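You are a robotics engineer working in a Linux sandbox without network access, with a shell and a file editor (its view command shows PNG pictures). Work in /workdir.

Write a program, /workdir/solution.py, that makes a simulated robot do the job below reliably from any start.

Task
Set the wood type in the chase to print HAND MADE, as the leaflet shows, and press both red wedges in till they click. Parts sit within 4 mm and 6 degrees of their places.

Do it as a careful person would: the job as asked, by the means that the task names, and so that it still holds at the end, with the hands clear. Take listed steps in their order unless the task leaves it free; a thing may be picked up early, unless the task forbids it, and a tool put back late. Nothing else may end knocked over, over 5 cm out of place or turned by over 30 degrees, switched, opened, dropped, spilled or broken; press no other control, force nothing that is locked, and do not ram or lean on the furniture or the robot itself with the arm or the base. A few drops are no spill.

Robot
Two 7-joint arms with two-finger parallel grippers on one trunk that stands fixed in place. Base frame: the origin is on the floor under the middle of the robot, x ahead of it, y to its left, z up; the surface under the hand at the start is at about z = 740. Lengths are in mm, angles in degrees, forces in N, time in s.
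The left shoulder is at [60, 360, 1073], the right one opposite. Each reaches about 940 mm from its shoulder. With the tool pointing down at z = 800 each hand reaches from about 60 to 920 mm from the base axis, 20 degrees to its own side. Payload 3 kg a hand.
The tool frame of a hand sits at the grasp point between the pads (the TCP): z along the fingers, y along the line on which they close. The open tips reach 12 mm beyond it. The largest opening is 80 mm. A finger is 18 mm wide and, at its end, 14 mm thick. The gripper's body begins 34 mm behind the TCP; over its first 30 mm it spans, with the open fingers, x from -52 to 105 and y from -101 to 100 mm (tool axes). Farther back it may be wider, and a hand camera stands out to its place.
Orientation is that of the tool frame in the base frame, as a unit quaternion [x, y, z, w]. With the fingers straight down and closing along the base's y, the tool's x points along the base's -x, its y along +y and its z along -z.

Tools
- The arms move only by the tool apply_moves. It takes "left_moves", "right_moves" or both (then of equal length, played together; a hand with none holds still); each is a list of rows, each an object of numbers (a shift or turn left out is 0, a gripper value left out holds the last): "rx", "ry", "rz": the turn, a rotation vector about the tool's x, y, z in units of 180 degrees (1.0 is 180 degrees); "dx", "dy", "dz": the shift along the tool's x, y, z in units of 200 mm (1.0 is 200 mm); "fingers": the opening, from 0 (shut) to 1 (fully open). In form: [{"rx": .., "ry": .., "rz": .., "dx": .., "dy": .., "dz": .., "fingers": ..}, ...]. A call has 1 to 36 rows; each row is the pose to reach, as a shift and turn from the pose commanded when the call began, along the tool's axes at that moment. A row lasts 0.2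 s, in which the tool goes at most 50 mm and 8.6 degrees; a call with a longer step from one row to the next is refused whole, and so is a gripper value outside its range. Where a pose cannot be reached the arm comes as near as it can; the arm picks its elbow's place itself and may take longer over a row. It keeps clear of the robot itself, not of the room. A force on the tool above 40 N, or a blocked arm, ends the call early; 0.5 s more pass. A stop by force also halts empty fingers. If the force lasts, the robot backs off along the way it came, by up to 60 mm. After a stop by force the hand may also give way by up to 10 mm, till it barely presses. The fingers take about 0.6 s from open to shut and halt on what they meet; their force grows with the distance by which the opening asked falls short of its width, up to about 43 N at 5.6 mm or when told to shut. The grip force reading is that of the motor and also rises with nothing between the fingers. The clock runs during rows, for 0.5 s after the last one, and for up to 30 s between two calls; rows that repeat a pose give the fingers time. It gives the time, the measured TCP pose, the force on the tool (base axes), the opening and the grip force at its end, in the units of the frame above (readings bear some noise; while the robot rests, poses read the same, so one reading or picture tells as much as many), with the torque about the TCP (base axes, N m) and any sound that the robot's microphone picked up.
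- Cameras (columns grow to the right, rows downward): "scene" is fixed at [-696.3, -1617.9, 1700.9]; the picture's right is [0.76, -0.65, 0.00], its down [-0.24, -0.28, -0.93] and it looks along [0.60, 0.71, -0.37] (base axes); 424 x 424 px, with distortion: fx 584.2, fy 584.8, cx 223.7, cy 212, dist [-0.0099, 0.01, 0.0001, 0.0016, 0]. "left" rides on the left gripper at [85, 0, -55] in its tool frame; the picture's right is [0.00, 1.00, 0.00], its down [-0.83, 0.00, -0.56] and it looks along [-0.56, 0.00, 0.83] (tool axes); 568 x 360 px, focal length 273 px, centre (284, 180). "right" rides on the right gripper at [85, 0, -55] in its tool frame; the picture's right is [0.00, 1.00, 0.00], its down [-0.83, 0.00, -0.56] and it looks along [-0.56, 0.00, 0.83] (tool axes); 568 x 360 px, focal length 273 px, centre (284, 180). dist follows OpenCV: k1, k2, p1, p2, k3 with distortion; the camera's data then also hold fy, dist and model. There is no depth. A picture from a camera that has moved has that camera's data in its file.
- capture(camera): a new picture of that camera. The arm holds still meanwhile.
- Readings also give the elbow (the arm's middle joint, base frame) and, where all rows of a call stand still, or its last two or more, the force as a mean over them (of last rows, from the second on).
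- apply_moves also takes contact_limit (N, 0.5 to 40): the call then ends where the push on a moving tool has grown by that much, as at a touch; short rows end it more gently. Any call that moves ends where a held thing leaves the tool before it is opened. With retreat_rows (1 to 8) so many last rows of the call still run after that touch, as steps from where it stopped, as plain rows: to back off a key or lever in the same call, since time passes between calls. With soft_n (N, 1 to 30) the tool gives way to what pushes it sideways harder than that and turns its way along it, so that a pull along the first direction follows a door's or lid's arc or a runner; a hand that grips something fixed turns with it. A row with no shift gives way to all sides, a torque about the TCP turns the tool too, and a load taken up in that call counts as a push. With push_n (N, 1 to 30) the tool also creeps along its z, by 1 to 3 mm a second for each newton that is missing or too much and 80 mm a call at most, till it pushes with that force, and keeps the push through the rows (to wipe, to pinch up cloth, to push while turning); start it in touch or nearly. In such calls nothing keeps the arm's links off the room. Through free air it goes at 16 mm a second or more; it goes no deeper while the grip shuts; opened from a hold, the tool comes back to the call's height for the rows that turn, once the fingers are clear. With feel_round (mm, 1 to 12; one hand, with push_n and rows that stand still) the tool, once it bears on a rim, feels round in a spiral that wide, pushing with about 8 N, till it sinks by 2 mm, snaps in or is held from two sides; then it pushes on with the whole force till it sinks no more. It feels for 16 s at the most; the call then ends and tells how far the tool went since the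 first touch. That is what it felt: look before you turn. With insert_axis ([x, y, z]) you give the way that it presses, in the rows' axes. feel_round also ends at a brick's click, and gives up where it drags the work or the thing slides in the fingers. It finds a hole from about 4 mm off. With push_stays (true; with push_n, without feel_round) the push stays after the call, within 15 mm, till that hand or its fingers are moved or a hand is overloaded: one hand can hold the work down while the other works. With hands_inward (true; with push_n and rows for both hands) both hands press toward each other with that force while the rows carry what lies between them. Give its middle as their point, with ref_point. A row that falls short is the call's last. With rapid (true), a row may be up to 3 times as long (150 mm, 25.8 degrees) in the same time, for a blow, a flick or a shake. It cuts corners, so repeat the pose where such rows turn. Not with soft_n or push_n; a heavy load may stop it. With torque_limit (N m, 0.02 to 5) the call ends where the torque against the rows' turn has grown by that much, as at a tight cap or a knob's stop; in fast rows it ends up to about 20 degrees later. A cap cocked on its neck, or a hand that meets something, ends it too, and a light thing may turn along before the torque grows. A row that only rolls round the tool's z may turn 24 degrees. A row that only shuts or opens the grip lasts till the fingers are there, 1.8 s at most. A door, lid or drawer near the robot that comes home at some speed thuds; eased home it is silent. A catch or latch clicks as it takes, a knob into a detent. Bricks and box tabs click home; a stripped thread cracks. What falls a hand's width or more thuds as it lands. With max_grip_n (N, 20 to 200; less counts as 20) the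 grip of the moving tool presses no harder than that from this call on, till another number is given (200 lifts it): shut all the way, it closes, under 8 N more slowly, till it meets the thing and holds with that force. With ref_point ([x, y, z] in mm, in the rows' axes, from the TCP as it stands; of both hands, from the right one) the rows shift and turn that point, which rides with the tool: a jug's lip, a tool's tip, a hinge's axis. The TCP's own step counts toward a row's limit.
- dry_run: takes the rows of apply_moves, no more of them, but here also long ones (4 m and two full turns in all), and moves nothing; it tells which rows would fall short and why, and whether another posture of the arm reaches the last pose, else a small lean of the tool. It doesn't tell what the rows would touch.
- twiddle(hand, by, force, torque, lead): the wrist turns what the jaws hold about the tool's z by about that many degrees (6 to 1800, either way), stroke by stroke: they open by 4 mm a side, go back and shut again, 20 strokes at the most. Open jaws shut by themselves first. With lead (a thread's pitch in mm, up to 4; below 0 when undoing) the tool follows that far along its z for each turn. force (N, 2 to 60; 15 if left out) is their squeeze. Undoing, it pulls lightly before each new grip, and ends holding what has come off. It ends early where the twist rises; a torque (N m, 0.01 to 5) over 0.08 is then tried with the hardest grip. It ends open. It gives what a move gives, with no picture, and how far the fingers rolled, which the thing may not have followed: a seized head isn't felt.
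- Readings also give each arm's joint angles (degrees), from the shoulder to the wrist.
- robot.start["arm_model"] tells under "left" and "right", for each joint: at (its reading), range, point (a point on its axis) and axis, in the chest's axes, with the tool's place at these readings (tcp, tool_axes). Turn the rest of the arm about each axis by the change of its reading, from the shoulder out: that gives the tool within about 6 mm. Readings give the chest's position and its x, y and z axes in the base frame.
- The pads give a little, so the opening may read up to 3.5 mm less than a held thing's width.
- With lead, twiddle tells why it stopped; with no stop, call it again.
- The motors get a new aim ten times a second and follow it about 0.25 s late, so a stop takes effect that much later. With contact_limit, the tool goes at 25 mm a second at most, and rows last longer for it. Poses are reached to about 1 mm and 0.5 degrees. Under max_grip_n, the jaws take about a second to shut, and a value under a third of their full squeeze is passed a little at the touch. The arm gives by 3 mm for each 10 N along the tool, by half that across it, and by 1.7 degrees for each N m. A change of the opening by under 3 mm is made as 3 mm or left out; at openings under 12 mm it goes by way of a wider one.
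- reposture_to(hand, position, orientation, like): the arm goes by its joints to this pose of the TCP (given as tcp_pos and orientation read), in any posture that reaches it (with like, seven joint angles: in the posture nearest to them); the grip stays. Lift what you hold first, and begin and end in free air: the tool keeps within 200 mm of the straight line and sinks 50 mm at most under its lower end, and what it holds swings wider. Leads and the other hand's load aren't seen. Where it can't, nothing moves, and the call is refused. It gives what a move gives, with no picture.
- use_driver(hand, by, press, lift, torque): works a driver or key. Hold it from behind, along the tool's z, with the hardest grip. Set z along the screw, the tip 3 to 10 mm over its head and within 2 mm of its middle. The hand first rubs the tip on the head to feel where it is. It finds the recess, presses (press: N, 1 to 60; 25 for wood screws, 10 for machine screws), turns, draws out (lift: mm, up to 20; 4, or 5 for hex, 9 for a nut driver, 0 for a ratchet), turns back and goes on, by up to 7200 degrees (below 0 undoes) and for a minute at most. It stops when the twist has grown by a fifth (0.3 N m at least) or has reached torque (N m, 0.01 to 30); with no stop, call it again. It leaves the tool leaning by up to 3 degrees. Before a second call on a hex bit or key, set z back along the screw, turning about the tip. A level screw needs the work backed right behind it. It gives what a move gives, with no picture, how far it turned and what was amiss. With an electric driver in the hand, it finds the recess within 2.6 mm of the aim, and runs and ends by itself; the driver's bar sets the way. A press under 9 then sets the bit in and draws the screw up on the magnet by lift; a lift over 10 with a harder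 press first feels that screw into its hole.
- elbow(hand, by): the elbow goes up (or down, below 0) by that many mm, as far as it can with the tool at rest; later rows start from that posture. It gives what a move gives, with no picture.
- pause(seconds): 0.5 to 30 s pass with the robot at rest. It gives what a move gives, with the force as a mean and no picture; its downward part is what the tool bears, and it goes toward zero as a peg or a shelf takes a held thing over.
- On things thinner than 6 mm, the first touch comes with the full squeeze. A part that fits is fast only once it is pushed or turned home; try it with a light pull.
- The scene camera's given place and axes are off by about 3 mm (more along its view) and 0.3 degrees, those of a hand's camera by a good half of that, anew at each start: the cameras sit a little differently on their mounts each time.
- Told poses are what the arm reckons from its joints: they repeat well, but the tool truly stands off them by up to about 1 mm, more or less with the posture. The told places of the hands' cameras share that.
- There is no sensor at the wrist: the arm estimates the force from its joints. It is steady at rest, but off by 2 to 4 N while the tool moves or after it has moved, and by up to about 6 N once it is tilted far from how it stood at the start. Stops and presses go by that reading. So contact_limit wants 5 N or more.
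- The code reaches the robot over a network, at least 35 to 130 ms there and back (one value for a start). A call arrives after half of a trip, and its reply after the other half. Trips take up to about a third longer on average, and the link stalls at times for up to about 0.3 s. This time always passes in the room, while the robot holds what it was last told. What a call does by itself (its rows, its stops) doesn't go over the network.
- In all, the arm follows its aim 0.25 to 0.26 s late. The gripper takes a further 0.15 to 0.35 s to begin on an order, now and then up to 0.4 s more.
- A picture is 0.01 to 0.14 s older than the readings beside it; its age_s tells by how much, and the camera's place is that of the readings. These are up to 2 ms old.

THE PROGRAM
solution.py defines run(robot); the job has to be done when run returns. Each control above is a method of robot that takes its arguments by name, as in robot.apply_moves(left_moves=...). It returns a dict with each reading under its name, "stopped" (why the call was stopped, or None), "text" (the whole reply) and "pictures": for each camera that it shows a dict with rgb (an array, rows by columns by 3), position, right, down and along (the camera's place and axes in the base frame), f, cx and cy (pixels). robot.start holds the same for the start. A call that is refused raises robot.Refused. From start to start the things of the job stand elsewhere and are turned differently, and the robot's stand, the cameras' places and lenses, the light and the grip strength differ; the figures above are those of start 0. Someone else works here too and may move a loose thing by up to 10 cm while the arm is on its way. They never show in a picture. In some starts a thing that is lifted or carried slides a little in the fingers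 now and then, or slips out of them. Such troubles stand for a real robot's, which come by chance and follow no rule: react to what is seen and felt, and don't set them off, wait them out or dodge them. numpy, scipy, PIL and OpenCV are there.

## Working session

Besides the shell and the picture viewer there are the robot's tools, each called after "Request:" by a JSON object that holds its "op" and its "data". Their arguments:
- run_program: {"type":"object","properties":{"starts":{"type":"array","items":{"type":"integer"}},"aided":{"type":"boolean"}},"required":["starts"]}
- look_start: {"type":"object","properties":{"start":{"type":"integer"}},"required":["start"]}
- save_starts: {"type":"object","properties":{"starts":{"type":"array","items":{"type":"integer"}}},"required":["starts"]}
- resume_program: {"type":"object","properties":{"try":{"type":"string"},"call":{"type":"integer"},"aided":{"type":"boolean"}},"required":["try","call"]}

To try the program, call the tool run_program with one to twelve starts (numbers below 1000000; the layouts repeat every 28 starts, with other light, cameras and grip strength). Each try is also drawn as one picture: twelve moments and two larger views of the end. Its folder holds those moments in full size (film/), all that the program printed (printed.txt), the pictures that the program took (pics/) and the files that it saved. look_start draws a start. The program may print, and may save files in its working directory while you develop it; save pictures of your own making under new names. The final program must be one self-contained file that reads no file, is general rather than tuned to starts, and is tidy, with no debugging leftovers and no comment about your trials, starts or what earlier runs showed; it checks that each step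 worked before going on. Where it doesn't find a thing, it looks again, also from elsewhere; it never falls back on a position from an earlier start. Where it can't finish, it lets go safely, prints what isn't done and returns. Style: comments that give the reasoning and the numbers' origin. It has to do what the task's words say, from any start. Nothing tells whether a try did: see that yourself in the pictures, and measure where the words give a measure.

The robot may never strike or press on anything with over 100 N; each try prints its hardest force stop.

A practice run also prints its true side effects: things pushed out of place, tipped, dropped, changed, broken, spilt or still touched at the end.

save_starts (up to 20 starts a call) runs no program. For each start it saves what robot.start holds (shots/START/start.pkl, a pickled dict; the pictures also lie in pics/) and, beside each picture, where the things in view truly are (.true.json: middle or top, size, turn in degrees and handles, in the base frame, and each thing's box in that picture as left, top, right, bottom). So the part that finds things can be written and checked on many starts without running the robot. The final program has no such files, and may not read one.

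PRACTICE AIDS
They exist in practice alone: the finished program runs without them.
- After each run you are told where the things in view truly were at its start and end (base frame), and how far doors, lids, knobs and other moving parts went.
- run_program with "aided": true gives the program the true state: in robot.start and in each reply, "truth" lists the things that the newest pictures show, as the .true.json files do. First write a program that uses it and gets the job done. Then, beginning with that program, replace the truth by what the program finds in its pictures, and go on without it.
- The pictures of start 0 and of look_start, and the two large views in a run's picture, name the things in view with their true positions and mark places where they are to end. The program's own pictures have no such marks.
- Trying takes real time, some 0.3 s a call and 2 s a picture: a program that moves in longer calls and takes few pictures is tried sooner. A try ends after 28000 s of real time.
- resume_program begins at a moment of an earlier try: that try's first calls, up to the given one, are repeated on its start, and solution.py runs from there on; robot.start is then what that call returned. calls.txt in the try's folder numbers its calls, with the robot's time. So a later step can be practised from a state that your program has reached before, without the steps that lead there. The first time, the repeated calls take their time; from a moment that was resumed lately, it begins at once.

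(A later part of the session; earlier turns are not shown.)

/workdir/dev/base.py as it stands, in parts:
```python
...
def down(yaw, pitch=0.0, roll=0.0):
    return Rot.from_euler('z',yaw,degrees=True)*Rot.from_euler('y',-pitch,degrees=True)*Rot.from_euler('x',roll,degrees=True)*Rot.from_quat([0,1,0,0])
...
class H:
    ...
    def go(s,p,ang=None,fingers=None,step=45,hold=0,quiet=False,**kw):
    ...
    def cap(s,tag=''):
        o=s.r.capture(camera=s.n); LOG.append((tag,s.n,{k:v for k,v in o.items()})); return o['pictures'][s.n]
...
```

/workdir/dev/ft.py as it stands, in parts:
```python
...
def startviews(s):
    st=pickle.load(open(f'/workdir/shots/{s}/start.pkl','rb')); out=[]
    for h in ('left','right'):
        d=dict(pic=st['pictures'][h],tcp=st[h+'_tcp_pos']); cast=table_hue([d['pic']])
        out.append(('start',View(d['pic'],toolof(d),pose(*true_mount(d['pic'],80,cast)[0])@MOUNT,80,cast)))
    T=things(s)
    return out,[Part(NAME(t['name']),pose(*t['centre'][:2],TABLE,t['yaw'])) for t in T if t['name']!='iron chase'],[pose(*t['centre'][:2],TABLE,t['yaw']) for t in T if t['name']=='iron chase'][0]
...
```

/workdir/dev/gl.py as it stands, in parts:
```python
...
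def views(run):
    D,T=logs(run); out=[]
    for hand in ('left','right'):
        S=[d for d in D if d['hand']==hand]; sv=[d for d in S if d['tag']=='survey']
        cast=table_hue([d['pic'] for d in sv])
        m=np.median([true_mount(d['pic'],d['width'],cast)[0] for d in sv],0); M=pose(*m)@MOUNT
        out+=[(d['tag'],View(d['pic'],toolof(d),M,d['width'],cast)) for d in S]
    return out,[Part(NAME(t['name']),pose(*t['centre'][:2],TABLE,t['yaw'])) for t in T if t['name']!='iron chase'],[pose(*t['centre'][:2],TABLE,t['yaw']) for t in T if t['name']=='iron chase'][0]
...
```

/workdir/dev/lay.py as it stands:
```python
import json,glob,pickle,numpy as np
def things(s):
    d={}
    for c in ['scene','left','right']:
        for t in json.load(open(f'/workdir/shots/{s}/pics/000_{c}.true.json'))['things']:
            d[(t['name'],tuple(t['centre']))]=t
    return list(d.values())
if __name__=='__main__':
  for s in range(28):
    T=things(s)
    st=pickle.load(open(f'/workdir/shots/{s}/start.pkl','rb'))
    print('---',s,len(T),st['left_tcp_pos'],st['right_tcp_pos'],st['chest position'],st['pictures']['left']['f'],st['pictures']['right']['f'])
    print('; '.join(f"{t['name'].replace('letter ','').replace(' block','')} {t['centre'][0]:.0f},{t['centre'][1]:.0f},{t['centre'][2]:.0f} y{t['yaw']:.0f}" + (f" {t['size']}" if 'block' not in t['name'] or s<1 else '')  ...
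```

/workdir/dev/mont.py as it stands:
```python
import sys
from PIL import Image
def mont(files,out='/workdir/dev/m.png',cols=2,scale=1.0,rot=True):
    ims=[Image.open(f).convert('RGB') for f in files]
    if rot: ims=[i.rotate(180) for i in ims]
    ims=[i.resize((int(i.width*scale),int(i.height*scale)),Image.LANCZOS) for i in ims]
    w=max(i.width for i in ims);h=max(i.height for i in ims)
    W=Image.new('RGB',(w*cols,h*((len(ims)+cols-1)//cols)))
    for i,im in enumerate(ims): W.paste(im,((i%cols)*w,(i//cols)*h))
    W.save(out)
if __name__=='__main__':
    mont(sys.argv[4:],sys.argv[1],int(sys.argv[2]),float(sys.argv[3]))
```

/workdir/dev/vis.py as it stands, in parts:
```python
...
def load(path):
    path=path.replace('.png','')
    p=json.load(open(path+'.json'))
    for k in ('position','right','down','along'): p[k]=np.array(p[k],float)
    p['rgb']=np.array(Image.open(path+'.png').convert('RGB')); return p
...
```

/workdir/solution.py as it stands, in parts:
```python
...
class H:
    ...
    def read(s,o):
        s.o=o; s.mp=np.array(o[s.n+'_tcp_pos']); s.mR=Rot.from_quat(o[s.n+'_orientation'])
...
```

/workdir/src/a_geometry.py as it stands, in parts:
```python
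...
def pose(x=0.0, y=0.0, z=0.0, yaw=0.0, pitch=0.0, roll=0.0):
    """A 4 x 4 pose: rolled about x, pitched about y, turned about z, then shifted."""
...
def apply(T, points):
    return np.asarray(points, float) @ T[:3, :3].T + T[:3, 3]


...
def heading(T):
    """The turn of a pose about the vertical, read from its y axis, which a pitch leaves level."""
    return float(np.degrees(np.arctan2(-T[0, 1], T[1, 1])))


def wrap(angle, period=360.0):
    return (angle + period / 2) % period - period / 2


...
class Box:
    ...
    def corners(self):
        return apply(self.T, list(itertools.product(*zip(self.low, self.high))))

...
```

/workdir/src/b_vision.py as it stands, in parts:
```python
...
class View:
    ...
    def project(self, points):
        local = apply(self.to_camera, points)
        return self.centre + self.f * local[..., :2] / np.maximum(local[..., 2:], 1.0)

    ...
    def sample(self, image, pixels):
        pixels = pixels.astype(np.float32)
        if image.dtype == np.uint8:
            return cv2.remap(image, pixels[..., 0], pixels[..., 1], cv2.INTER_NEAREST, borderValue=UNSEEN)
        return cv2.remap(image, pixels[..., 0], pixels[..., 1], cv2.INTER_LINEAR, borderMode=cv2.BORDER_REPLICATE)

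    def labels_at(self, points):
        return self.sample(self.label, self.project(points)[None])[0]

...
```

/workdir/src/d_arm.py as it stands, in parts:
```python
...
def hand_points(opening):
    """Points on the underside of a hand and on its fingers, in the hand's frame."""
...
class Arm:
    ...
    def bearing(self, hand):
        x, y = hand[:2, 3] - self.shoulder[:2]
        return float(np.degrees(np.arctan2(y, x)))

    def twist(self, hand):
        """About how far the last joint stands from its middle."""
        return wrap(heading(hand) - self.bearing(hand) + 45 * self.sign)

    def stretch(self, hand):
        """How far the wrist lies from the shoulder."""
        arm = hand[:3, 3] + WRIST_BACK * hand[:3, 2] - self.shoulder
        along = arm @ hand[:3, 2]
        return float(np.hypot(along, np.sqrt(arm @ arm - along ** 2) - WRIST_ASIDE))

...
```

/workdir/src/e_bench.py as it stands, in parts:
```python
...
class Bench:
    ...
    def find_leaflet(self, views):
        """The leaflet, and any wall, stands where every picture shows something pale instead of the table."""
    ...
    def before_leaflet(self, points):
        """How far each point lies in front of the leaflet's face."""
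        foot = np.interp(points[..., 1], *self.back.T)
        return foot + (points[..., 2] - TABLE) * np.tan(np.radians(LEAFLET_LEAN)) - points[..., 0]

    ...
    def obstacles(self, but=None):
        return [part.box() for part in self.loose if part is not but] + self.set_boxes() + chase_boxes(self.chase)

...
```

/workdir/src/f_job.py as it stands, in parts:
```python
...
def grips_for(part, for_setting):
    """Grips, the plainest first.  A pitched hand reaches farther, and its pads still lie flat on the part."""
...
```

```bash
cd /workdir/dev && cat > why.py <<'EOF'
from ft import *
for s,xy in ((6,(903,232)),(12,(917,185)),(18,(945,345)),(19,(820,-149)),(21,(770,-21)),(21,(778,148)),(23,(848,68)),(25,(881,112)),(26,(846,38))):
    V,parts,C=startviews(s); st=pickle.load(open(f'/workdir/shots/{s}/start.pkl','rb'))
    class R: start=st
    j=Job(R); b=j.bench; b.chase=C; b.find_leaflet([v for _,v in V]); b.loose=parts
    p=min(parts,key=lambda p:np.linalg.norm(p.T[:2,3]-xy)); rows=[]
    for g in grips_for(p,False):
        for a in j.arms:
            h=p.T@g.T; pts=apply(h,hand_points(g.width+6))
            m=(WRIST_REACH-a.stretch(h),WRIST_TURN-abs(a.twist(h)),b.before_leaflet(pts).min()-8,min(x.gap(pts).min() for x in b.obstacles(p)))
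            rows.append((min(m),a.side,Rotation.from_matrix(g.T[:3,:3]).as_euler('ZYX',degrees=True)[:2].round(),g.T[0,3],np.round(m)))
    rows.sort(key=lambda r:-r[0]); a=j.arms[int(xy[1]<0)]
    yy=b.back[(b.back[:,1]<b.back[:,1][np.abs(b.back[:,0])<450].min()+40)&(np.abs(b.back[:,0])<550)]
    print(s,p.name,xy,'yaw-az %.0f'%wrap(heading(p.T)-a.bearing(p.T),180),'leaflet',yy[0],yy[-1])
    for r in rows[:3]: print('    ',*r[1:])
EOF
python3 why.py
```

```text
6 bar (903, 232) yaw-az 85 leaflet [-325.  895.] [110. 880.]
     left [ 0. -8.] -50.0 [-59.  15. -51.  18.]
     left [0. 0.] -50.0 [-59.  15. -45.  32.]
     left [180.   8.] -25.0 [-59.  99. 120.  26.]
12 A (917, 185) yaw-az -83 leaflet [-255.  895.] [145. 875.]
     left [-90. -40.] 0.0 [  3.  96. -41.   1.]
     left [-90. -32.] 0.0 [ -5.  96. -52.   9.]
     left [-90. -24.] 0.0 [-18.  96. -61.  15.]
18 N (945, 345) yaw-az -66 leaflet [-205.  925.] [230. 940.]
     left [ 90. -40.] 0.0 [-11.  79.  28.   4.]
     left [-90.  40.] 0.0 [-11.  37.  10.  55.]
     left [ 90. -32.] 0.0 [-20.  79.  35.  22.]
19 stick (820, -149) yaw-az -88 leaflet [-125.  890.] [310. 875.]
     right [  0. -16.] -50.0 [-2. 12. -0. 12.]
     right [180.  16.] -50.0 [ -2. 104.   2.  16.]
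     right [180.   8.] -50.0 [  0. 104.  -3.  24.]
21 leaf (770, -21) yaw-az -76 leaflet [-215.  820.] [225. 830.]
     left [ 90. -40.] 0.0 [12. 35.  0. -2.]
     right [ 90. -40.] 0.0 [ 86. 117.   0.  -2.]
     left [-90.  40.] 0.0 [12. 81.  4. -2.]
21 bar (778, 148) yaw-az -84 leaflet [-215.  820.] [225. 830.]
     left [  0. -24.] -50.0 [ 13.   3. -27.  -8.]
     right [  0. -24.] -50.0 [ -9. 146. -27.  -8.]
     left [180.  24.] -50.0 [ 13. 113. -27.   9.]
23 M (848, 68) yaw-az 57 leaflet [-190.  945.] [245. 950.]
     left [  0. -40.] 0.0 [-3. 46. 41. -2.]
     left [-90. -40.] 0.0 [ 26. 136.  10.  -4.]
     left [-90. -24.] 0.0 [  6. 136.  -3.  -5.]
25 N (881, 112) yaw-az -74 leaflet [-365.  860.] [ 80. 835.]
     left [-90. -40.] 0.0 [ 18.  87. -48.   9.]
     left [-90. -32.] 0.0 [ 10.  87. -49.   7.]
     left [180. -40.] 0.0 [-50. 119.  79.  13.]
26 stick (846, 38) yaw-az -70 leaflet [-190.  895.] [255. 915.]
     left [180.  -8.] 50.0 [-36. 120. -37.  16.]
     left [0. 8.] 50.0 [-36.  -4. -38.  22.]
     left [180. -16.] 25.0 [-37. 122. -39.  -0.]
```

```bash
cd /workdir/dev && python3 - <<'EOF'
from ft import *
ims=[]
for s,k in ((12,0),(25,0),(21,0),(6,0),(19,1),(26,0)):
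    V,parts,C=startviews(s); ims.append(V[k][1].rgb.astype(np.uint8)[::-1,::-1])
V=views('005_start3')[0]; ims+= [V[k][1].rgb.astype(np.uint8)[::-1,::-1] for k in (3,15)]
cv2.imwrite('m.png',np.vstack([np.hstack(ims[i:i+2]) for i in range(0,8,2)])[...,::-1])
EOF
```

```text
(no output)
```

View /workdir/dev/m.png

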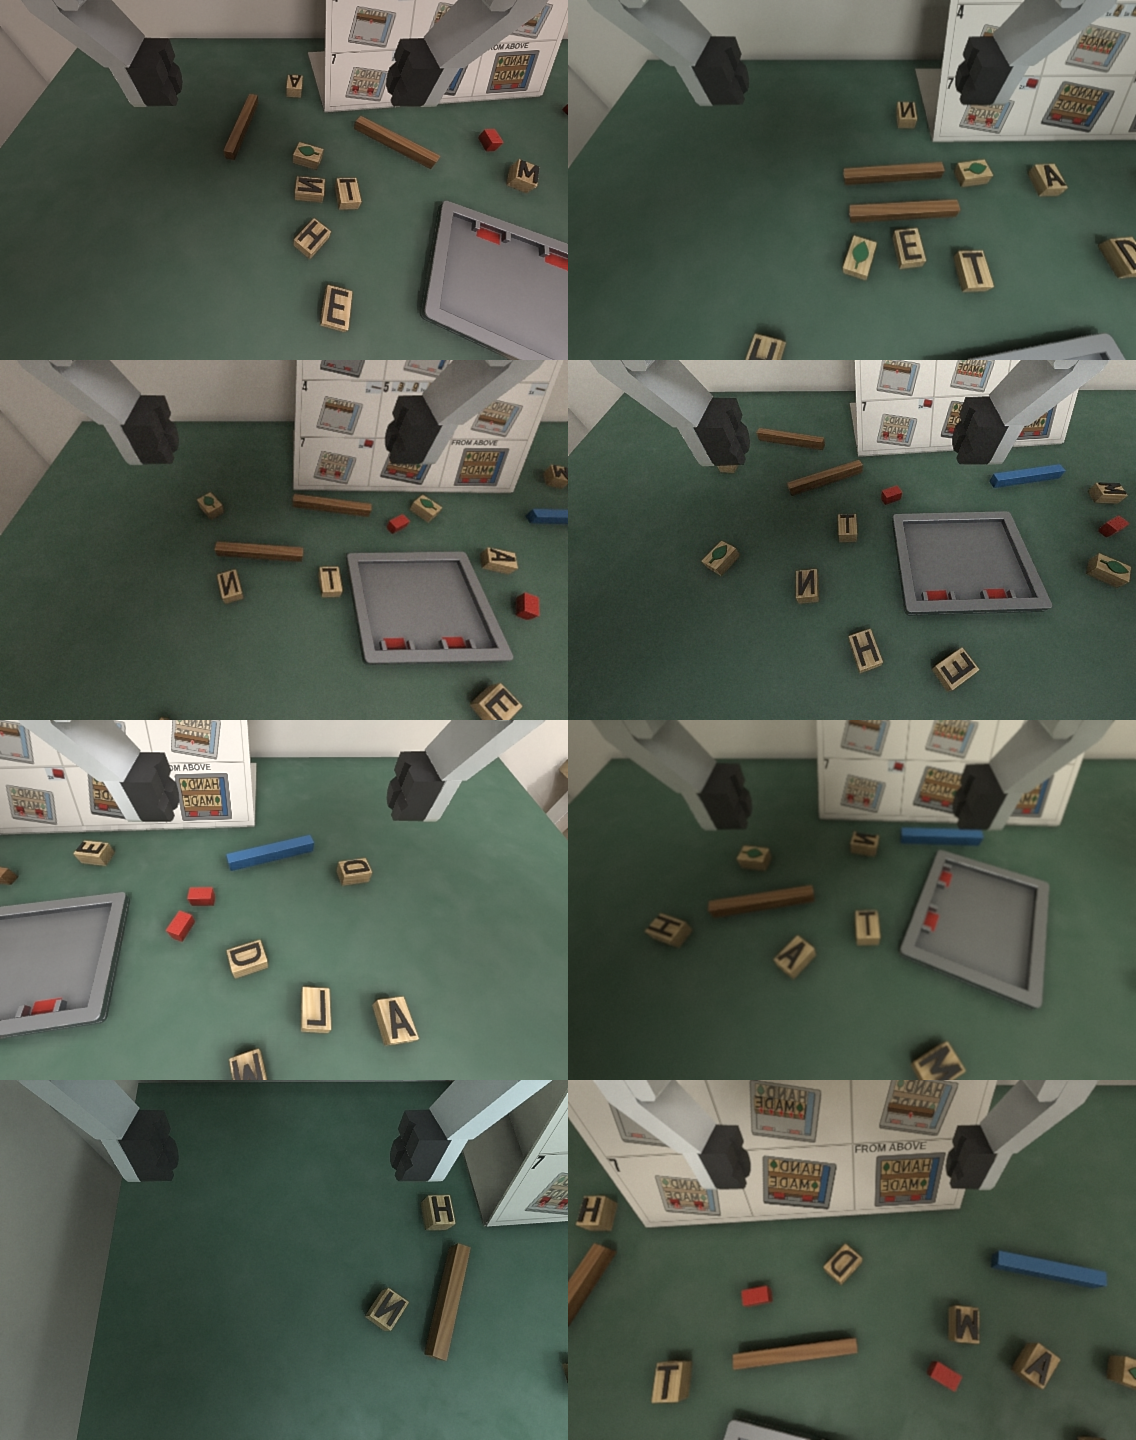

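```bash
cd /workdir/dev && cat > lf.py <<'EOF'
from ft import *
from scipy.optimize import minimize
def fit(S,b):
    ok=(np.abs(b.back[:,0])<500); x0=b.back[ok,1].min(); yy=b.back[ok&(b.back[:,1]<x0+40)]
    def cost(p,show=False):
        x,y,yaw,w,lean=p; T=pose(x,y,TABLE+1,yaw)@pose(pitch=lean); c=0;n=0
        s=np.linspace(0,1,60)
        lines=[(np.c_[0*s,(s-.5)*w,0*s],(0,0,1))]+[(np.c_[0*s,0*s+k*w/2,5+s*250],(0,-k,0)) for k in (-1,1)]
        for v in S:
            L=np.log(v.channels[...,0]+10)
            for P,i in lines:
                a,bb=apply(T,P+np.array(i)*2.0),apply(T,P-np.array(i)*2.0); m=(v.labels_at(a)!=UNSEEN)&(v.labels_at(bb)!=UNSEEN)
                c+=np.clip((v.sample(L,v.project(a)[None])-v.sample(L,v.project(bb)[None]))[0],-.5,.5)[m].sum()
        return -c
    best=None; sl=np.polyfit(yy[8:-8,0],yy[8:-8,1],1); yc=yy[[0,-1],0].mean()
    for lean in (20,25,30,35,40):
        p=np.array([np.polyval(sl,yc),yc,-np.degrees(np.arctan(sl[0])),420,lean])
        r=minimize(cost,p,method='Nelder-Mead',options=dict(initial_simplex=np.vstack([p,p+np.diag([3,5,1,8,3])]),maxfev=250))
        if best is None or r.fun<best.fun: best=r
    return best.x,best.fun
for run in ['005_start0','005_start3','005_start5']:
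    V,parts,C=views(run); S=[v for tag,v in V if tag=='survey']; b=Bench(); b.chase=C; b.find_leaflet(S); print(run,*fit([S[k] for k in (1,2,3,5,6,7)],b))
for s in (6,12,18,19,21,23,25,26):
    V,parts,C=startviews(s); S=[v for _,v in V]; b=Bench(); b.chase=C; b.find_leaflet(S); print(s,*fit(S,b))
EOF
python3 lf.py; cd ..; cat dev/base.py > solution.py && cat >> solution.py <<'EOF'
def run(robot):
    R=H(robot,'right'); L=H(robot,'left')
    L.go([340,440,1100],(0,0),quiet=True); R.go([340,-440,1100],(0,0),quiet=True)
    c=[560,400]
    for yaw,pitch,roll in ((0,-25,0),(0,-40,0),(-180,-45,0),(-180,-60,0),(-90,0,30),(-90,0,40),(-90,0,-30),(0,-25,25),(0,-25,-25),(-180,-45,20)):
        L.go([*c,860],(yaw,0,0),quiet=True,fingers=20); L.go([*c,860],(yaw,pitch,roll),quiet=True)
        Rm=down(yaw,pitch,roll); box=np.array([(x,y,z) for x in (-52,105) for y in (-101,101) for z in (-34,-64)])
        low=Rm.apply(box)[:,2].min()
        L.go([*c,740-low+8],quiet=True,hold=2)
        o=L.go([*c,750],step=3,quiet=True,contact_limit=5)
        print((yaw,pitch,roll),'box says',round(-low,1),'touch',round(L.mp[2]-740,1),o['stopped'] and o['stopped'][:30],o['left_ft_force'],o['left_ft_torque'])
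        L.go([*c,860],quiet=True)
    L.go([500,100,950],(0,0,0),quiet=True)
    for p,a in (([560,-160,900],(90,60)),):
        R.go(p,a,quiet=True)
        for yaw in (0,-90,-180):
            L.go([560,100,900],(yaw,0,0),quiet=True); R.cap()
EOF
```

```text
005_start0 [842.89 -29.23   1.73 419.56  26.22] -137.69839477539062
005_start3 [827.36 -72.38   3.94 420.87  29.11] -148.10678100585938
005_start5 [849.61  47.88  -1.18 423.51  28.49] -137.8768310546875
6 [ 878.02 -114.56    5.53  423.24   27.63] -74.69786071777344
12 [874.89 -69.17   6.22 417.17  42.83] -51.63713836669922
18 [930.04  15.2   -2.2  421.33  30.35] -82.22473907470703
19 [879.18  90.64   2.32 422.67  29.94] -106.7662353515625
21 [820.27   4.98  -0.93 421.57  29.8 ] -124.80009460449219
23 [925.23  25.23   4.12 416.52  21.  ] -93.77671813964844
25 [ 834.35 -136.24    1.29  423.55   27.31] -84.51367950439453
26 [892.96  31.93  -2.94 422.05  28.03] -107.28768157958984
```

Request:
{"op": "run_program", "data": {"starts": [3], "aided": true}}

```text
start 3: the program ran to its end; ended at 122 s after 60 calls; force stops 1, the hardest at 42 N; side effects: none; picture: runs/007_start3/film.png
truly, at the start (base frame, mm): iron chase middle [487.0, -80.0, 747.0], turned 77.0 degrees; letter h block middle [830.0, 200.0, 752.0], turned 91.0 degrees; letter a block middle [642.0, -347.0, 752.0], turned -129.0 degrees; letter n block middle [706.0, 279.0, 752.0], turned -127.0 degrees; letter d block middle [563.0, -533.0, 752.0], turned 100.0 degrees; leaf block middle [368.0, 204.0, 752.0], turned -54.0 degrees; leaf block middle [631.0, -459.0, 752.0], turned -21.0 degrees; letter m block middle [687.0, -270.0, 752.0], turned 84.0 degrees; letter a block middle [504.0, 147.0, 752.0],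 turned -11.0 degrees; letter d block middle [760.0, -126.0, 752.0], turned -132.0 degrees; letter e block middle [437.0, 88.0, 752.0], turned -77.0 degrees; spacing bar middle [718.0, 204.0, 749.0], turned 159.0 degrees; spacing bar middle [654.0, -73.0, 749.0], turned -83.0 degrees; side stick middle [754.0, -383.0, 749.0], turned -102.0 degrees; locking wedge middle [720.0, -22.0, 750.0], turned 101.0 degrees; locking wedge middle [631.0, -241.0, 750.0], turned 59.0 degrees
truly, at the end (base frame, mm): iron chase middle [487.0, -80.0, 747.0], turned 77.0 degrees; letter h block middle [830.0, 200.0, 752.0], turned 91.0 degrees; letter a block middle [642.0, -347.0, 752.0], turned -129.0 degrees; letter n block middle [706.0, 279.0, 752.0], turned -127.0 degrees; letter d block middle [563.0, -533.0, 752.0], turned 100.0 degrees; leaf block middle [368.0, 204.0, 752.0], turned -54.0 degrees; leaf block middle [631.0, -459.0, 752.0], turned -21.0 degrees; letter m block middle [687.0, -270.0, 752.0], turned 84.0 degrees; letter a block middle [504.0, 147.0, 752.0], turned -11.0 degrees; letter d block middle [760.0, -126.0, 752.0], turned -132.0 degrees; letter e block middle [437.0, 88.0, 752.0], turned -77.0 degrees; spacing bar middle [718.0, 204.0, 749.0], turned 159.0 degrees; spacing bar middle [654.0, -73.0, 749.0], turned -83.0 degrees; side stick middle [754.0, -383.0, 749.0], turned -102.0 degrees; locking wedge middle [720.0, -22.0, 750.0], turned 101.0 degrees; locking wedge middle [631.0, -241.0, 750.0], turned 59.0 degrees
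(0, -25, 0) box says -8.8 touch 15.4 stopped in row 2 (left hand):  [-0.2, -0.7, 1.3] [0.25, -0.15, -0.12]
(0, -40, 0) box says 7.4 touch 15.3 stopped in row 2 (left hand):  [-0.1, -1.0, 2.7] [0.2, -0.16, -0.21]
(-180, -45, 0) box says 12.7 touch 14.5 stopped in row 4 (left hand):  [0.2, 0.5, -2.0] [-0.09, -0.08, -0.13]
(-180, -60, 0) box says 28.0 touch 98.8 None [-1.0, 1.9, -0.6] [-0.2, 0.02, -0.29]
(-90, 0, 30) box says 21.1 touch 98.9 None [0.2, 0.5, -1.1] [0.0, -0.05, 0.0]
(-90, 0, 40) box says 38.9 touch 99.0 None [0.4, 0.0, -1.6] [-0.12, -0.11, -0.05]
(-90, 0, -30) box says 21.1 touch 99.2 None [-0.7, -0.1, 2.6] [0.2, -0.31, 0.02]
(0, -25, 25) box says 32.7 touch 98.7 None [1.0, -0.4, 0.4] [0.2, 0.11, 0.15]
(0, -25, -25) box says 32.7 touch 99.0 None [-0.7, -0.8, 2.6] [0.26, -0.15, -0.06]
(-180, -45, 20) box says 38.6 touch 99.4 None [0.9, 2.1, 0.5] [-0.27, 0.1, -0.36]
```

View /workdir/runs/007_start3/film.png

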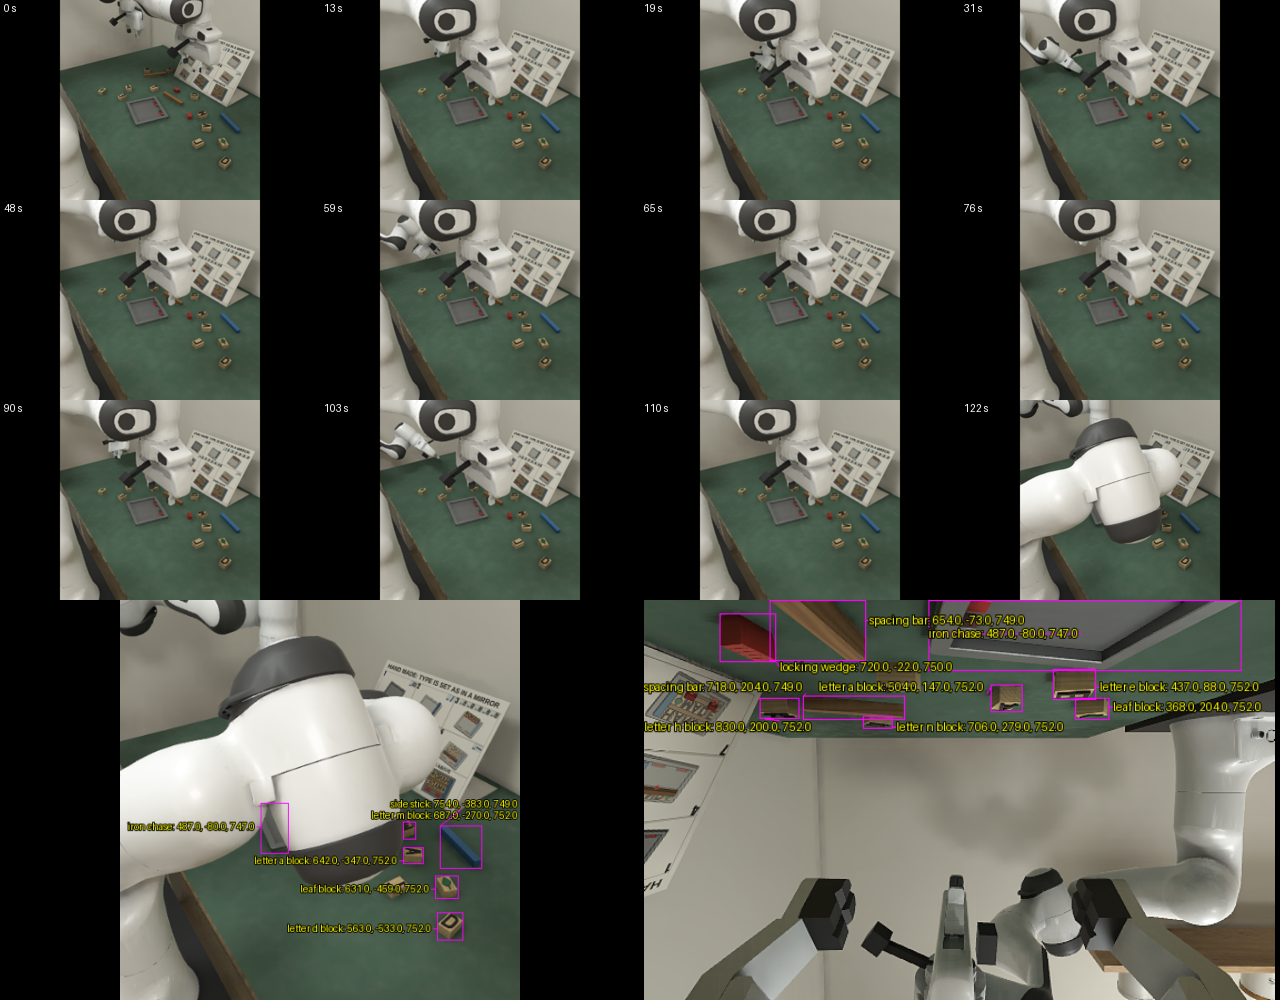

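```bash
cd /workdir && head -40 runs/007_start3/calls.txt | tr '\n' ';'; ls runs/007_start3/pics; python3 dev/mont.py dev/m.png 3 0.9 runs/007_start3/pics/05[3-9]_right.png runs/007_start3/pics/06?_right.png
```

```text
1 3.1 s apply_moves;2 5.0 s apply_moves;3 7.2 s apply_moves;4 8.6 s apply_moves;5 10.1 s apply_moves;6 11.2 s apply_moves;7 13.2 s apply_moves;8 14.7 s apply_moves;9 16.5 s apply_moves;10 18.1 s apply_moves;11 19.2 s apply_moves;12 20.5 s apply_moves;13 26.1 s apply_moves;14 29.8 s apply_moves;15 31.4 s apply_moves;16 32.9 s apply_moves;17 34.1 s apply_moves;18 36.0 s apply_moves;19 39.1 s apply_moves;20 40.4 s apply_moves;21 42.8 s apply_moves;22 44.0 s apply_moves;23 47.7 s apply_moves;24 49.1 s apply_moves;25 50.7 s apply_moves;26 52.8 s apply_moves;27 54.0 s apply_moves;28 55.4 s apply_moves;29 57.3 s apply_moves;30 58.7 s apply_moves;31 61.9 s apply_moves;32 63.2 s apply_moves;33 65.2 s apply_moves;34 66.7 s apply_moves;35 68.3 s apply_moves;36 70.3 s apply_moves;37 71.6 s apply_moves;38 74.8 s apply_moves;39 76.5 s apply_moves;40 77.9 s apply_moves;000_left.json
000_left.png
000_right.json
000_right.png
000_scene.json
000_scene.png
073_right.json
073_right.png
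076_right.json
076_right.png
078_right.json
078_right.pngTraceback (most recent call last):
  File "/workdir/dev/mont.py", line 12, in <module>
    mont(sys.argv[4:],sys.argv[1],int(sys.argv[2]),float(sys.argv[3]))
    ~~~~^^^^^^^^^^^^^^^^^^^^^^^^^^^^^^^^^^^^^^^^^^^^^^^^^^^^^^^^^^^^^^
  File "/workdir/dev/mont.py", line 4, in mont
    ims=[Image.open(f).convert('RGB') for f in files]
         ~~~~~~~~~~^^^
    fp = builtins.open(filename, "rb")
FileNotFoundError: [Errno 2] No such file or directory: 'runs/007_start3/pics/05[3-9]_right.png'
```

```bash
cd /workdir && python3 dev/mont.py dev/m.png 3 0.9 runs/007_start3/pics/07?_right.png && cat > dev/rec.py <<'EOF'


# ======================= development only: recorder =======================
import pickle, traceback, time
np.set_printoptions(suppress=True, precision=2, linewidth=200)
LOGF = None
def log(*a):
    print(*a, file=LOGF, flush=True)
class Rec:
    def __init__(s, robot):
        s.r, s.start, s.Refused, s.calls, s.truth = robot, robot.start, robot.Refused, [], robot.start.get('truth', [])
    def __getattr__(s, name):
        def call(**k):
            o = getattr(s.r, name)(**k)
            s.calls.append((name, k, {a: b for a, b in o.items()}))
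            if o.get('truth') and name == 'capture': s.truth = o['truth']
            if name == 'apply_moves':
                h = 'left' if 'left_moves' in k else 'right'
                extra = {a: b for a, b in o.items() if a not in s.start and a != 'truth'}
                log('   #%d t%.0f %s n%d' % (len(s.calls), o['t'], h[0], len(k[h + '_moves'])), o[h + '_tcp_pos'], 'F', o[h + '_ft_force'], 'w', o[h + '_grip_width'], 'j', [round(j) for j in o[h + '_joint angles']], o['stopped'] or '', extra or '')
            return o
        return call
_run = run
def run(robot):
    global LOGF, REC
    LOGF = open('log.txt', 'w'); REC = Rec(robot)
    try:
        globals().get('trial', _run)(REC)
    except Exception:
        log(traceback.format_exc()); print(traceback.format_exc()[-300:])
    pickle.dump(({a: b for a, b in robot.start.items()}, REC.calls), open('rec.pkl', 'wb'))
EOF
cat > dev/mk.sh <<'EOF'
#!/bin/bash
# mk.sh [tail files]: builds solution.py
cd /workdir; python3 - "$@" <<'PY'
import glob,sys
s='\n\n'.join(open(f).read() for f in sorted(glob.glob('src/*.py')))
for f in sys.argv[1:]: s+='\n'+open(f).read()
open('solution.py','w').write(s); compile(s,'solution.py','exec')
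PY
EOF
chmod +x dev/mk.sh; cat > dev/t1.py <<'EOF'
def trial(robot):
    L=Arm(robot,'left'); R=Arm(robot,'right'); R.go(R.rest)
    x,y=600,420
    for yaw,pitch,roll in ((0,-25,0),(0,-35,0),(0,0,30),(0,0,-38),(0,-25,25),(180,55,0),(180,45,20)):
        log((yaw,pitch,roll))
        L.go(pose(x,y,880,yaw),opening=20); T=pose(x,y,880,yaw,pitch,roll); L.go(T)
        low=(Box(pose(0,0,0,yaw,pitch,roll),(-105,-101,34),(52,101,64)).corners()[:,2]).min()
        L.go(pose(x,y,740-low+8,yaw,pitch,roll),wait=2,speed=EASY)
        st=L.go(pose(x,y,750,yaw,pitch,roll),speed=10,contact_limit=5)
        print((yaw,pitch,roll),'box says',round(-low,1),'touch',round(L.hand[2,3]-740,1),st and st[:40],L.force)
        L.go(T)
EOF
dev/mk.sh dev/rec.py dev/t1.py
```

```text
(no output)
```

Request:
{"op": "run_program", "data": {"starts": [3], "aided": true}}

```text
start 3: the program ran to its end; ended at 78 s after 37 calls; force stops 0; side effects: none; picture: runs/008_start3/film.png
truly, at the start (base frame, mm): iron chase middle [487.0, -80.0, 747.0], turned 77.0 degrees; letter h block middle [830.0, 200.0, 752.0], turned 91.0 degrees; letter a block middle [642.0, -347.0, 752.0], turned -129.0 degrees; letter n block middle [706.0, 279.0, 752.0], turned -127.0 degrees; letter d block middle [563.0, -533.0, 752.0], turned 100.0 degrees; leaf block middle [368.0, 204.0, 752.0], turned -54.0 degrees; leaf block middle [631.0, -459.0, 752.0], turned -21.0 degrees; letter m block middle [687.0, -270.0, 752.0], turned 84.0 degrees; letter a block middle [504.0, 147.0, 752.0], turned -11.0 degrees; letter d block middle [760.0, -126.0, 752.0], turned -132.0 degrees; letter e block middle [437.0, 88.0, 752.0], turned -77.0 degrees; spacing bar middle [718.0, 204.0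, 749.0], turned 159.0 degrees; spacing bar middle [654.0, -73.0, 749.0], turned -83.0 degrees; side stick middle [754.0, -383.0, 749.0], turned -102.0 degrees; locking wedge middle [720.0, -22.0, 750.0], turned 101.0 degrees; locking wedge middle [631.0, -241.0, 750.0], turned 59.0 degrees
truly, at the end (base frame, mm): iron chase middle [487.0, -80.0, 747.0], turned 77.0 degrees; letter h block middle [830.0, 200.0, 752.0], turned 91.0 degrees; letter a block middle [642.0, -347.0, 752.0], turned -129.0 degrees; letter n block middle [706.0, 279.0, 752.0], turned -127.0 degrees; letter d block middle [563.0, -533.0, 752.0], turned 100.0 degrees; leaf block middle [368.0, 204.0, 752.0], turned -54.0 degrees; leaf block middle [631.0, -459.0, 752.0], turned -21.0 degrees; letter m block middle [687.0, -270.0, 752.0], turned 84.0 degrees; letter a block middle [504.0, 147.0, 752.0], turned -11.0 degrees; letter d block middle [760.0, -126.0, 752.0], turned -132.0 degrees; letter e block middle [437.0, 88.0, 752.0], turned -77.0 degrees; spacing bar middle [718.0, 204.0, 749.0], turned 159.0 degrees; spacing bar middle [654.0, -73.0, 749.0], turned -83.0 degrees; side stick middle [754.0, -383.0, 749.0], turned -102.0 degrees; locking wedge middle [720.0, -22.0, 750.0], turned 101.0 degrees; locking wedge middle [631.0, -241.0, 750.0], turned 59.0 degrees
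(0, -25, 0) box says 13.6 touch 15.3 stopped in row 5 (left hand): the force  [ 0.8  2.  -0.2]
(0, -35, 0) box says 32.4 touch 26.6 None [-0.9  1.1  0.3]
(0, 0, 30) box says 21.1 touch 27.0 None [-0.8  0.2 -0.2]
(0, 0, -38) box says 35.4 touch 29.8 stopped in row 17 (left hand): the force [-2.2  1.7  2.4]
(0, -25, 25) box says 55.1 touch 23.2 stopped in row 22 (left hand): the force [-0.9  0.2 -2. ]
(180, 55, 0) box says 23.1 touch 36.6 None [ 0.9  1.  -2.5]
(180, 45, 20) box says 38.6 touch 36.9 None [ 0.8  1.  -0.5]
```

```bash
cd /workdir && cut -c1-420 runs/008_start3/log.txt | sed -n 1,24p; python3 - <<'EOF'
import pickle
st,C=pickle.load(open('runs/008_start3/rec.pkl','rb'))
for i in (5,9,10): print(i+1,C[i][2]['text'][:900].replace('\n',' | '))
EOF
```

```text
   #1 t2 r n6 [339.7, -439.9, 1099.1] F [-0.3, 0.8, -0.3] w 80.1 j [-8, -50, -7, 157, -6, 73, -11]  {"right joints allow a turn about the tool's z of": [190.0, -250.0]}
(0, -25, 0)
   #2 t4 l n9 [600.6, 420.8, 879.9] F [0.5, -0.6, -0.6] w 19.8 j [2, 16, -8, 128, 4, 35, -10]  {"left joints allow a turn about the tool's z of": [210.0, -160.0]}
   #3 t6 l n4 [600.6, 419.9, 880.2] F [0.5, 0.6, -1.2] w 19.8 j [-13, 15, 10, 143, 24, -3, -28]  {"left joints allow a turn about the tool's z of": [260.0, -180.0]}
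   #4 t8 l n7 [600.3, 420.2, 761.4] F [0.6, 1.4, -0.8] w 19.8 j [-20, 36, 17, 137, 20, -18, -29]  {'left_mean force': [0.97, 1.32, -0.89], 'right_mean force': [-0.93, -0.03, 1.1], "left joints allow a turn about the tool's z of": [280.0, -210.0]}
   #5 t10 l n6 [600.1, 420.0, 755.3] F [0.8, 2.0, -0.2] w 19.8 j [-20, 37, 17, 137, 20, -19, -29] stopped in row 5 (left hand): the force on the tool changed by as much as was asked; the commanded pose now lies on the row's line, as far along as the tool got {"left joints allow a turn about the tool's z of": [270.0, -200.0], 'stopped in row 5 (left hand)': "the force on the tool changed by as much as was asked; the c
   #6 t11 l n3 [598.7, 419.9, 879.2] F [0.5, 1.6, -2.0] w 19.8 j [-15, 15, 12, 143, 23, -3, -27]  {"left joints allow a turn about the tool's z of": [260.0, -180.0]}
(0, -35, 0)
   #7 t12 l n4 [599.6, 419.8, 879.6] F [-0.1, -0.3, -0.5] w 19.8 j [4, 16, -10, 129, 5, 35, -10]  {"left joints allow a turn about the tool's z of": [210.0, -160.0]}
   #8 t15 l n5 [600.0, 418.8, 879.7] F [1.2, 1.9, -0.7] w 19.8 j [-40, 21, 38, 146, 24, -20, -33]  {"left joints allow a turn about the tool's z of": [270.0, -200.0]}
   #9 t17 l n7 [600.3, 419.5, 780.7] F [-0.3, 1.6, -1.5] w 19.8 j [-31, 39, 26, 141, 14, -32, -30]  {'left_mean force': [-0.11, 1.53, -1.67], 'right_mean force': [1.41, 0.0, -2.16], "left joints allow a turn about the tool's z of": [220.0, -150.0]}
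   #10 t20 l n16 [600.4, 420.3, 766.6] F [-0.9, 1.1, 0.3] w 19.8 j [-21, 40, 13, 140, 1, -33, -15]  {'left hand out of reach, approached as far as the arm can': 'row 9 (row 9: joint 6 at its end (1 is at the shoulder); short by 4.0 mm and 0.0 degrees)', "left joints allow a turn about the tool's z of": [210.0, -150.0]}
   #11 t21 l n3 [601.5, 420.9, 896.7] F [1.4, 2.6, -0.9] w 19.8 j [-28, 16, 20, 148, -2, -17, -8]  {"left joints allow a turn about the tool's z of": [270.0, -200.0]}
(0, 0, 30)
   #12 t23 l n5 [601.2, 420.6, 897.2] F [0.1, 0.7, -0.8] w 19.8 j [-17, 15, 11, 128, -4, 38, -4]  {"left joints allow a turn about the tool's z of": [240.0, -130.0]}
   #13 t24 l n4 [601.2, 421.1, 896.7] F [0.0, -0.7, -0.8] w 19.8 j [-1, 16, 1, 126, -44, 47, 33]  {"left joints allow a turn about the tool's z of": [250.0, -90.0]}
   #14 t26 l n7 [600.4, 420.5, 785.5] F [-0.9, -0.7, -0.8] w 19.8 j [1, 31, -2, 123, -51, 38, 43]  {'left_mean force': [-0.74, -0.74, -1.2], 'right_mean force': [0.24, -0.34, -1.46], "left joints allow a turn about the tool's z of": [260.0, -150.0]}
   #15 t29 l n10 [600.6, 419.5, 767.0] F [-0.8, 0.2, -0.2] w 19.8 j [2, 34, -3, 122, -52, 37, 45]  {"left joints allow a turn about the tool's z of": [260.0, -150.0]}
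   #16 t30 l n3 [600.3, 420.4, 896.3] F [0.2, -2.0, -0.4] w 19.8 j [0, 16, 0, 126, -43, 47, 33]  {"left joints allow a turn about the tool's z of": [250.0, -90.0]}
(0, 0, -38)
   #17 t32 l n4 [600.6, 419.4, 896.8] F [1.6, -0.2, 0.0] w 19.8 j [-16, 14, 9, 128, -3, 37, -4]  {"left joints allow a turn about the tool's z of": [240.0, -130.0]}
   #18 t33 l n5 [601.5, 420.3, 896.8] F [0.9, 2.5, 1.6] w 19.8 j [-34, 22, 18, 120, 36, 57, -40]  {"left joints allow a turn about the tool's z of": [230.0, -160.0]}
   #19 t35 l n7 [600.7, 420.0, 799.6] F [-0.2, 0.8, 1.3] w 19.8 j [-34, 34, 20, 118, 35, 47, -45]  {'left_mean force': [-0.17, 0.82, 1.15], 'right_mean force': [-0.03, 0.44, -0.15], "left joints allow a turn about the tool's z of": [220.0, -170.0]}
   #20 t40 l n17 [601.2, 419.8, 769.8] F [-2.2, 1.7, 2.4] w 19.8 j [-34, 38, 19, 117, 35, 45, -46] stopped in row 17 (left hand): the force on the tool changed by as much as was asked; the commanded pose now lies on the row's line, as far along as the tool got {"left joints allow a turn about the tool's z of": [220.0, -180.0], 'stopped in row 17 (left hand)': "the force on the tool changed by as much as was asked; th
6 t: 10.7 | left_tcp_pos: [598.7, 419.9, 879.2] | left_orientation: [-0.001, 0.976, -0.001, 0.218] | left_ft_force: [0.5, 1.6, -2.0] | left_ft_torque: [-0.15, -0.09, -0.16] | left_grip_width: 19.8 | left_gripper_force: 0.1 | left_joint angles: [-15.0, 14.9, 12.0, 143.4, 22.6, -3.3, -26.8] | left_elbow: [218.0, 385.1, 1358.0] | right_tcp_pos: [340.2, -439.7, 1099.4] | right_orientation: [0.0, 1.0, 0.0, 0.0] | right_ft_force: [0.6, -0.1, -0.1] | right_ft_torque: [0.09, -0.1, 0.09] | right_grip_width: 80.1 | right_gripper_force: 0.2 | right_joint angles: [-7.7, -50.2, -6.9, 156.8, -5.6, 73.3, -10.5] | right_elbow: [-130.1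, -344.0, 1338.0] | left joints allow a turn about the tool's z of: [260.0, -180.0] | chest position: [0.2, -0.1, 1073.1] | chest axes: [[1.0, 0.0001, -0.0002], [-0.0001, 1.0, -0.0001], [0.0002, 0.0001, 1.0]]
10 t: 19.8 | left_tcp_pos: [600.4, 420.3, 766.6] | left_orientation: [0.001, 0.954, 0.0, 0.301] | left_ft_force: [-0.9, 1.1, 0.3] | left_ft_torque: [-0.11, -0.05, 0.0] | left_grip_width: 19.8 | left_gripper_force: 0.1 | left_joint angles: [-20.9, 39.5, 13.2, 140.0, 1.3, -33.0, -14.7] | left_elbow: [312.1, 435.7, 1266.1] | left hand out of reach, approached as far as the arm can: row 9 (row 9: joint 6 at its end (1 is at the shoulder); short by 4.0 mm and 0.0 degrees) | right_tcp_pos: [340.0, -439.7, 1099.4] | right_orientation: [0.0, 1.0, 0.0, 0.001] | right_ft_force: [1.3, -0.5, -2.5] | right_ft_torque: [0.06, 0.06, 0.16] | right_grip_width: 80.1 | right_gripper_force: 0.0 | right_joint angles: [-7.7, -50.2, -6.9, 156.8, -5.5, 73.3, -10.5] | right_elbow: [-130.1, -344.0, 1338.0] | left joints allow a turn about the tool's z of: [210.0, -150.0] | chest position: [0.0, -0.2, 1073.1] | chest axes: [[1.0, 0.0, 0.0], [0.0, 1.0, 0.0],
11 t: 21.1 | left_tcp_pos: [601.5, 420.9, 896.7] | left_orientation: [0.0, 0.954, 0.0, 0.301] | left_ft_force: [1.4, 2.6, -0.9] | left_ft_torque: [-0.35, 0.14, -0.23] | left_grip_width: 19.8 | left_gripper_force: 0.0 | left_joint angles: [-27.8, 15.6, 19.8, 147.7, -2.2, -17.0, -8.0] | left_elbow: [214.0, 410.2, 1356.0] | right_tcp_pos: [340.3, -439.6, 1099.4] | right_orientation: [0.0, 1.0, 0.0, 0.0] | right_ft_force: [0.3, -0.4, -1.4] | right_ft_torque: [0.1, -0.01, 0.09] | right_grip_width: 80.1 | right_gripper_force: 0.0 | right_joint angles: [-7.7, -50.2, -6.9, 156.8, -5.5, 73.3, -10.5] | right_elbow: [-130.1, -344.0, 1338.0] | left joints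 allow a turn about the tool's z of: [270.0, -200.0] | chest position: [0.3, -0.1, 1073.1] | chest axes: [[1.0, 0.0, -0.0003], [0.0, 1.0, -0.0002], [0.0003, 0.0002, 1.0]]
```

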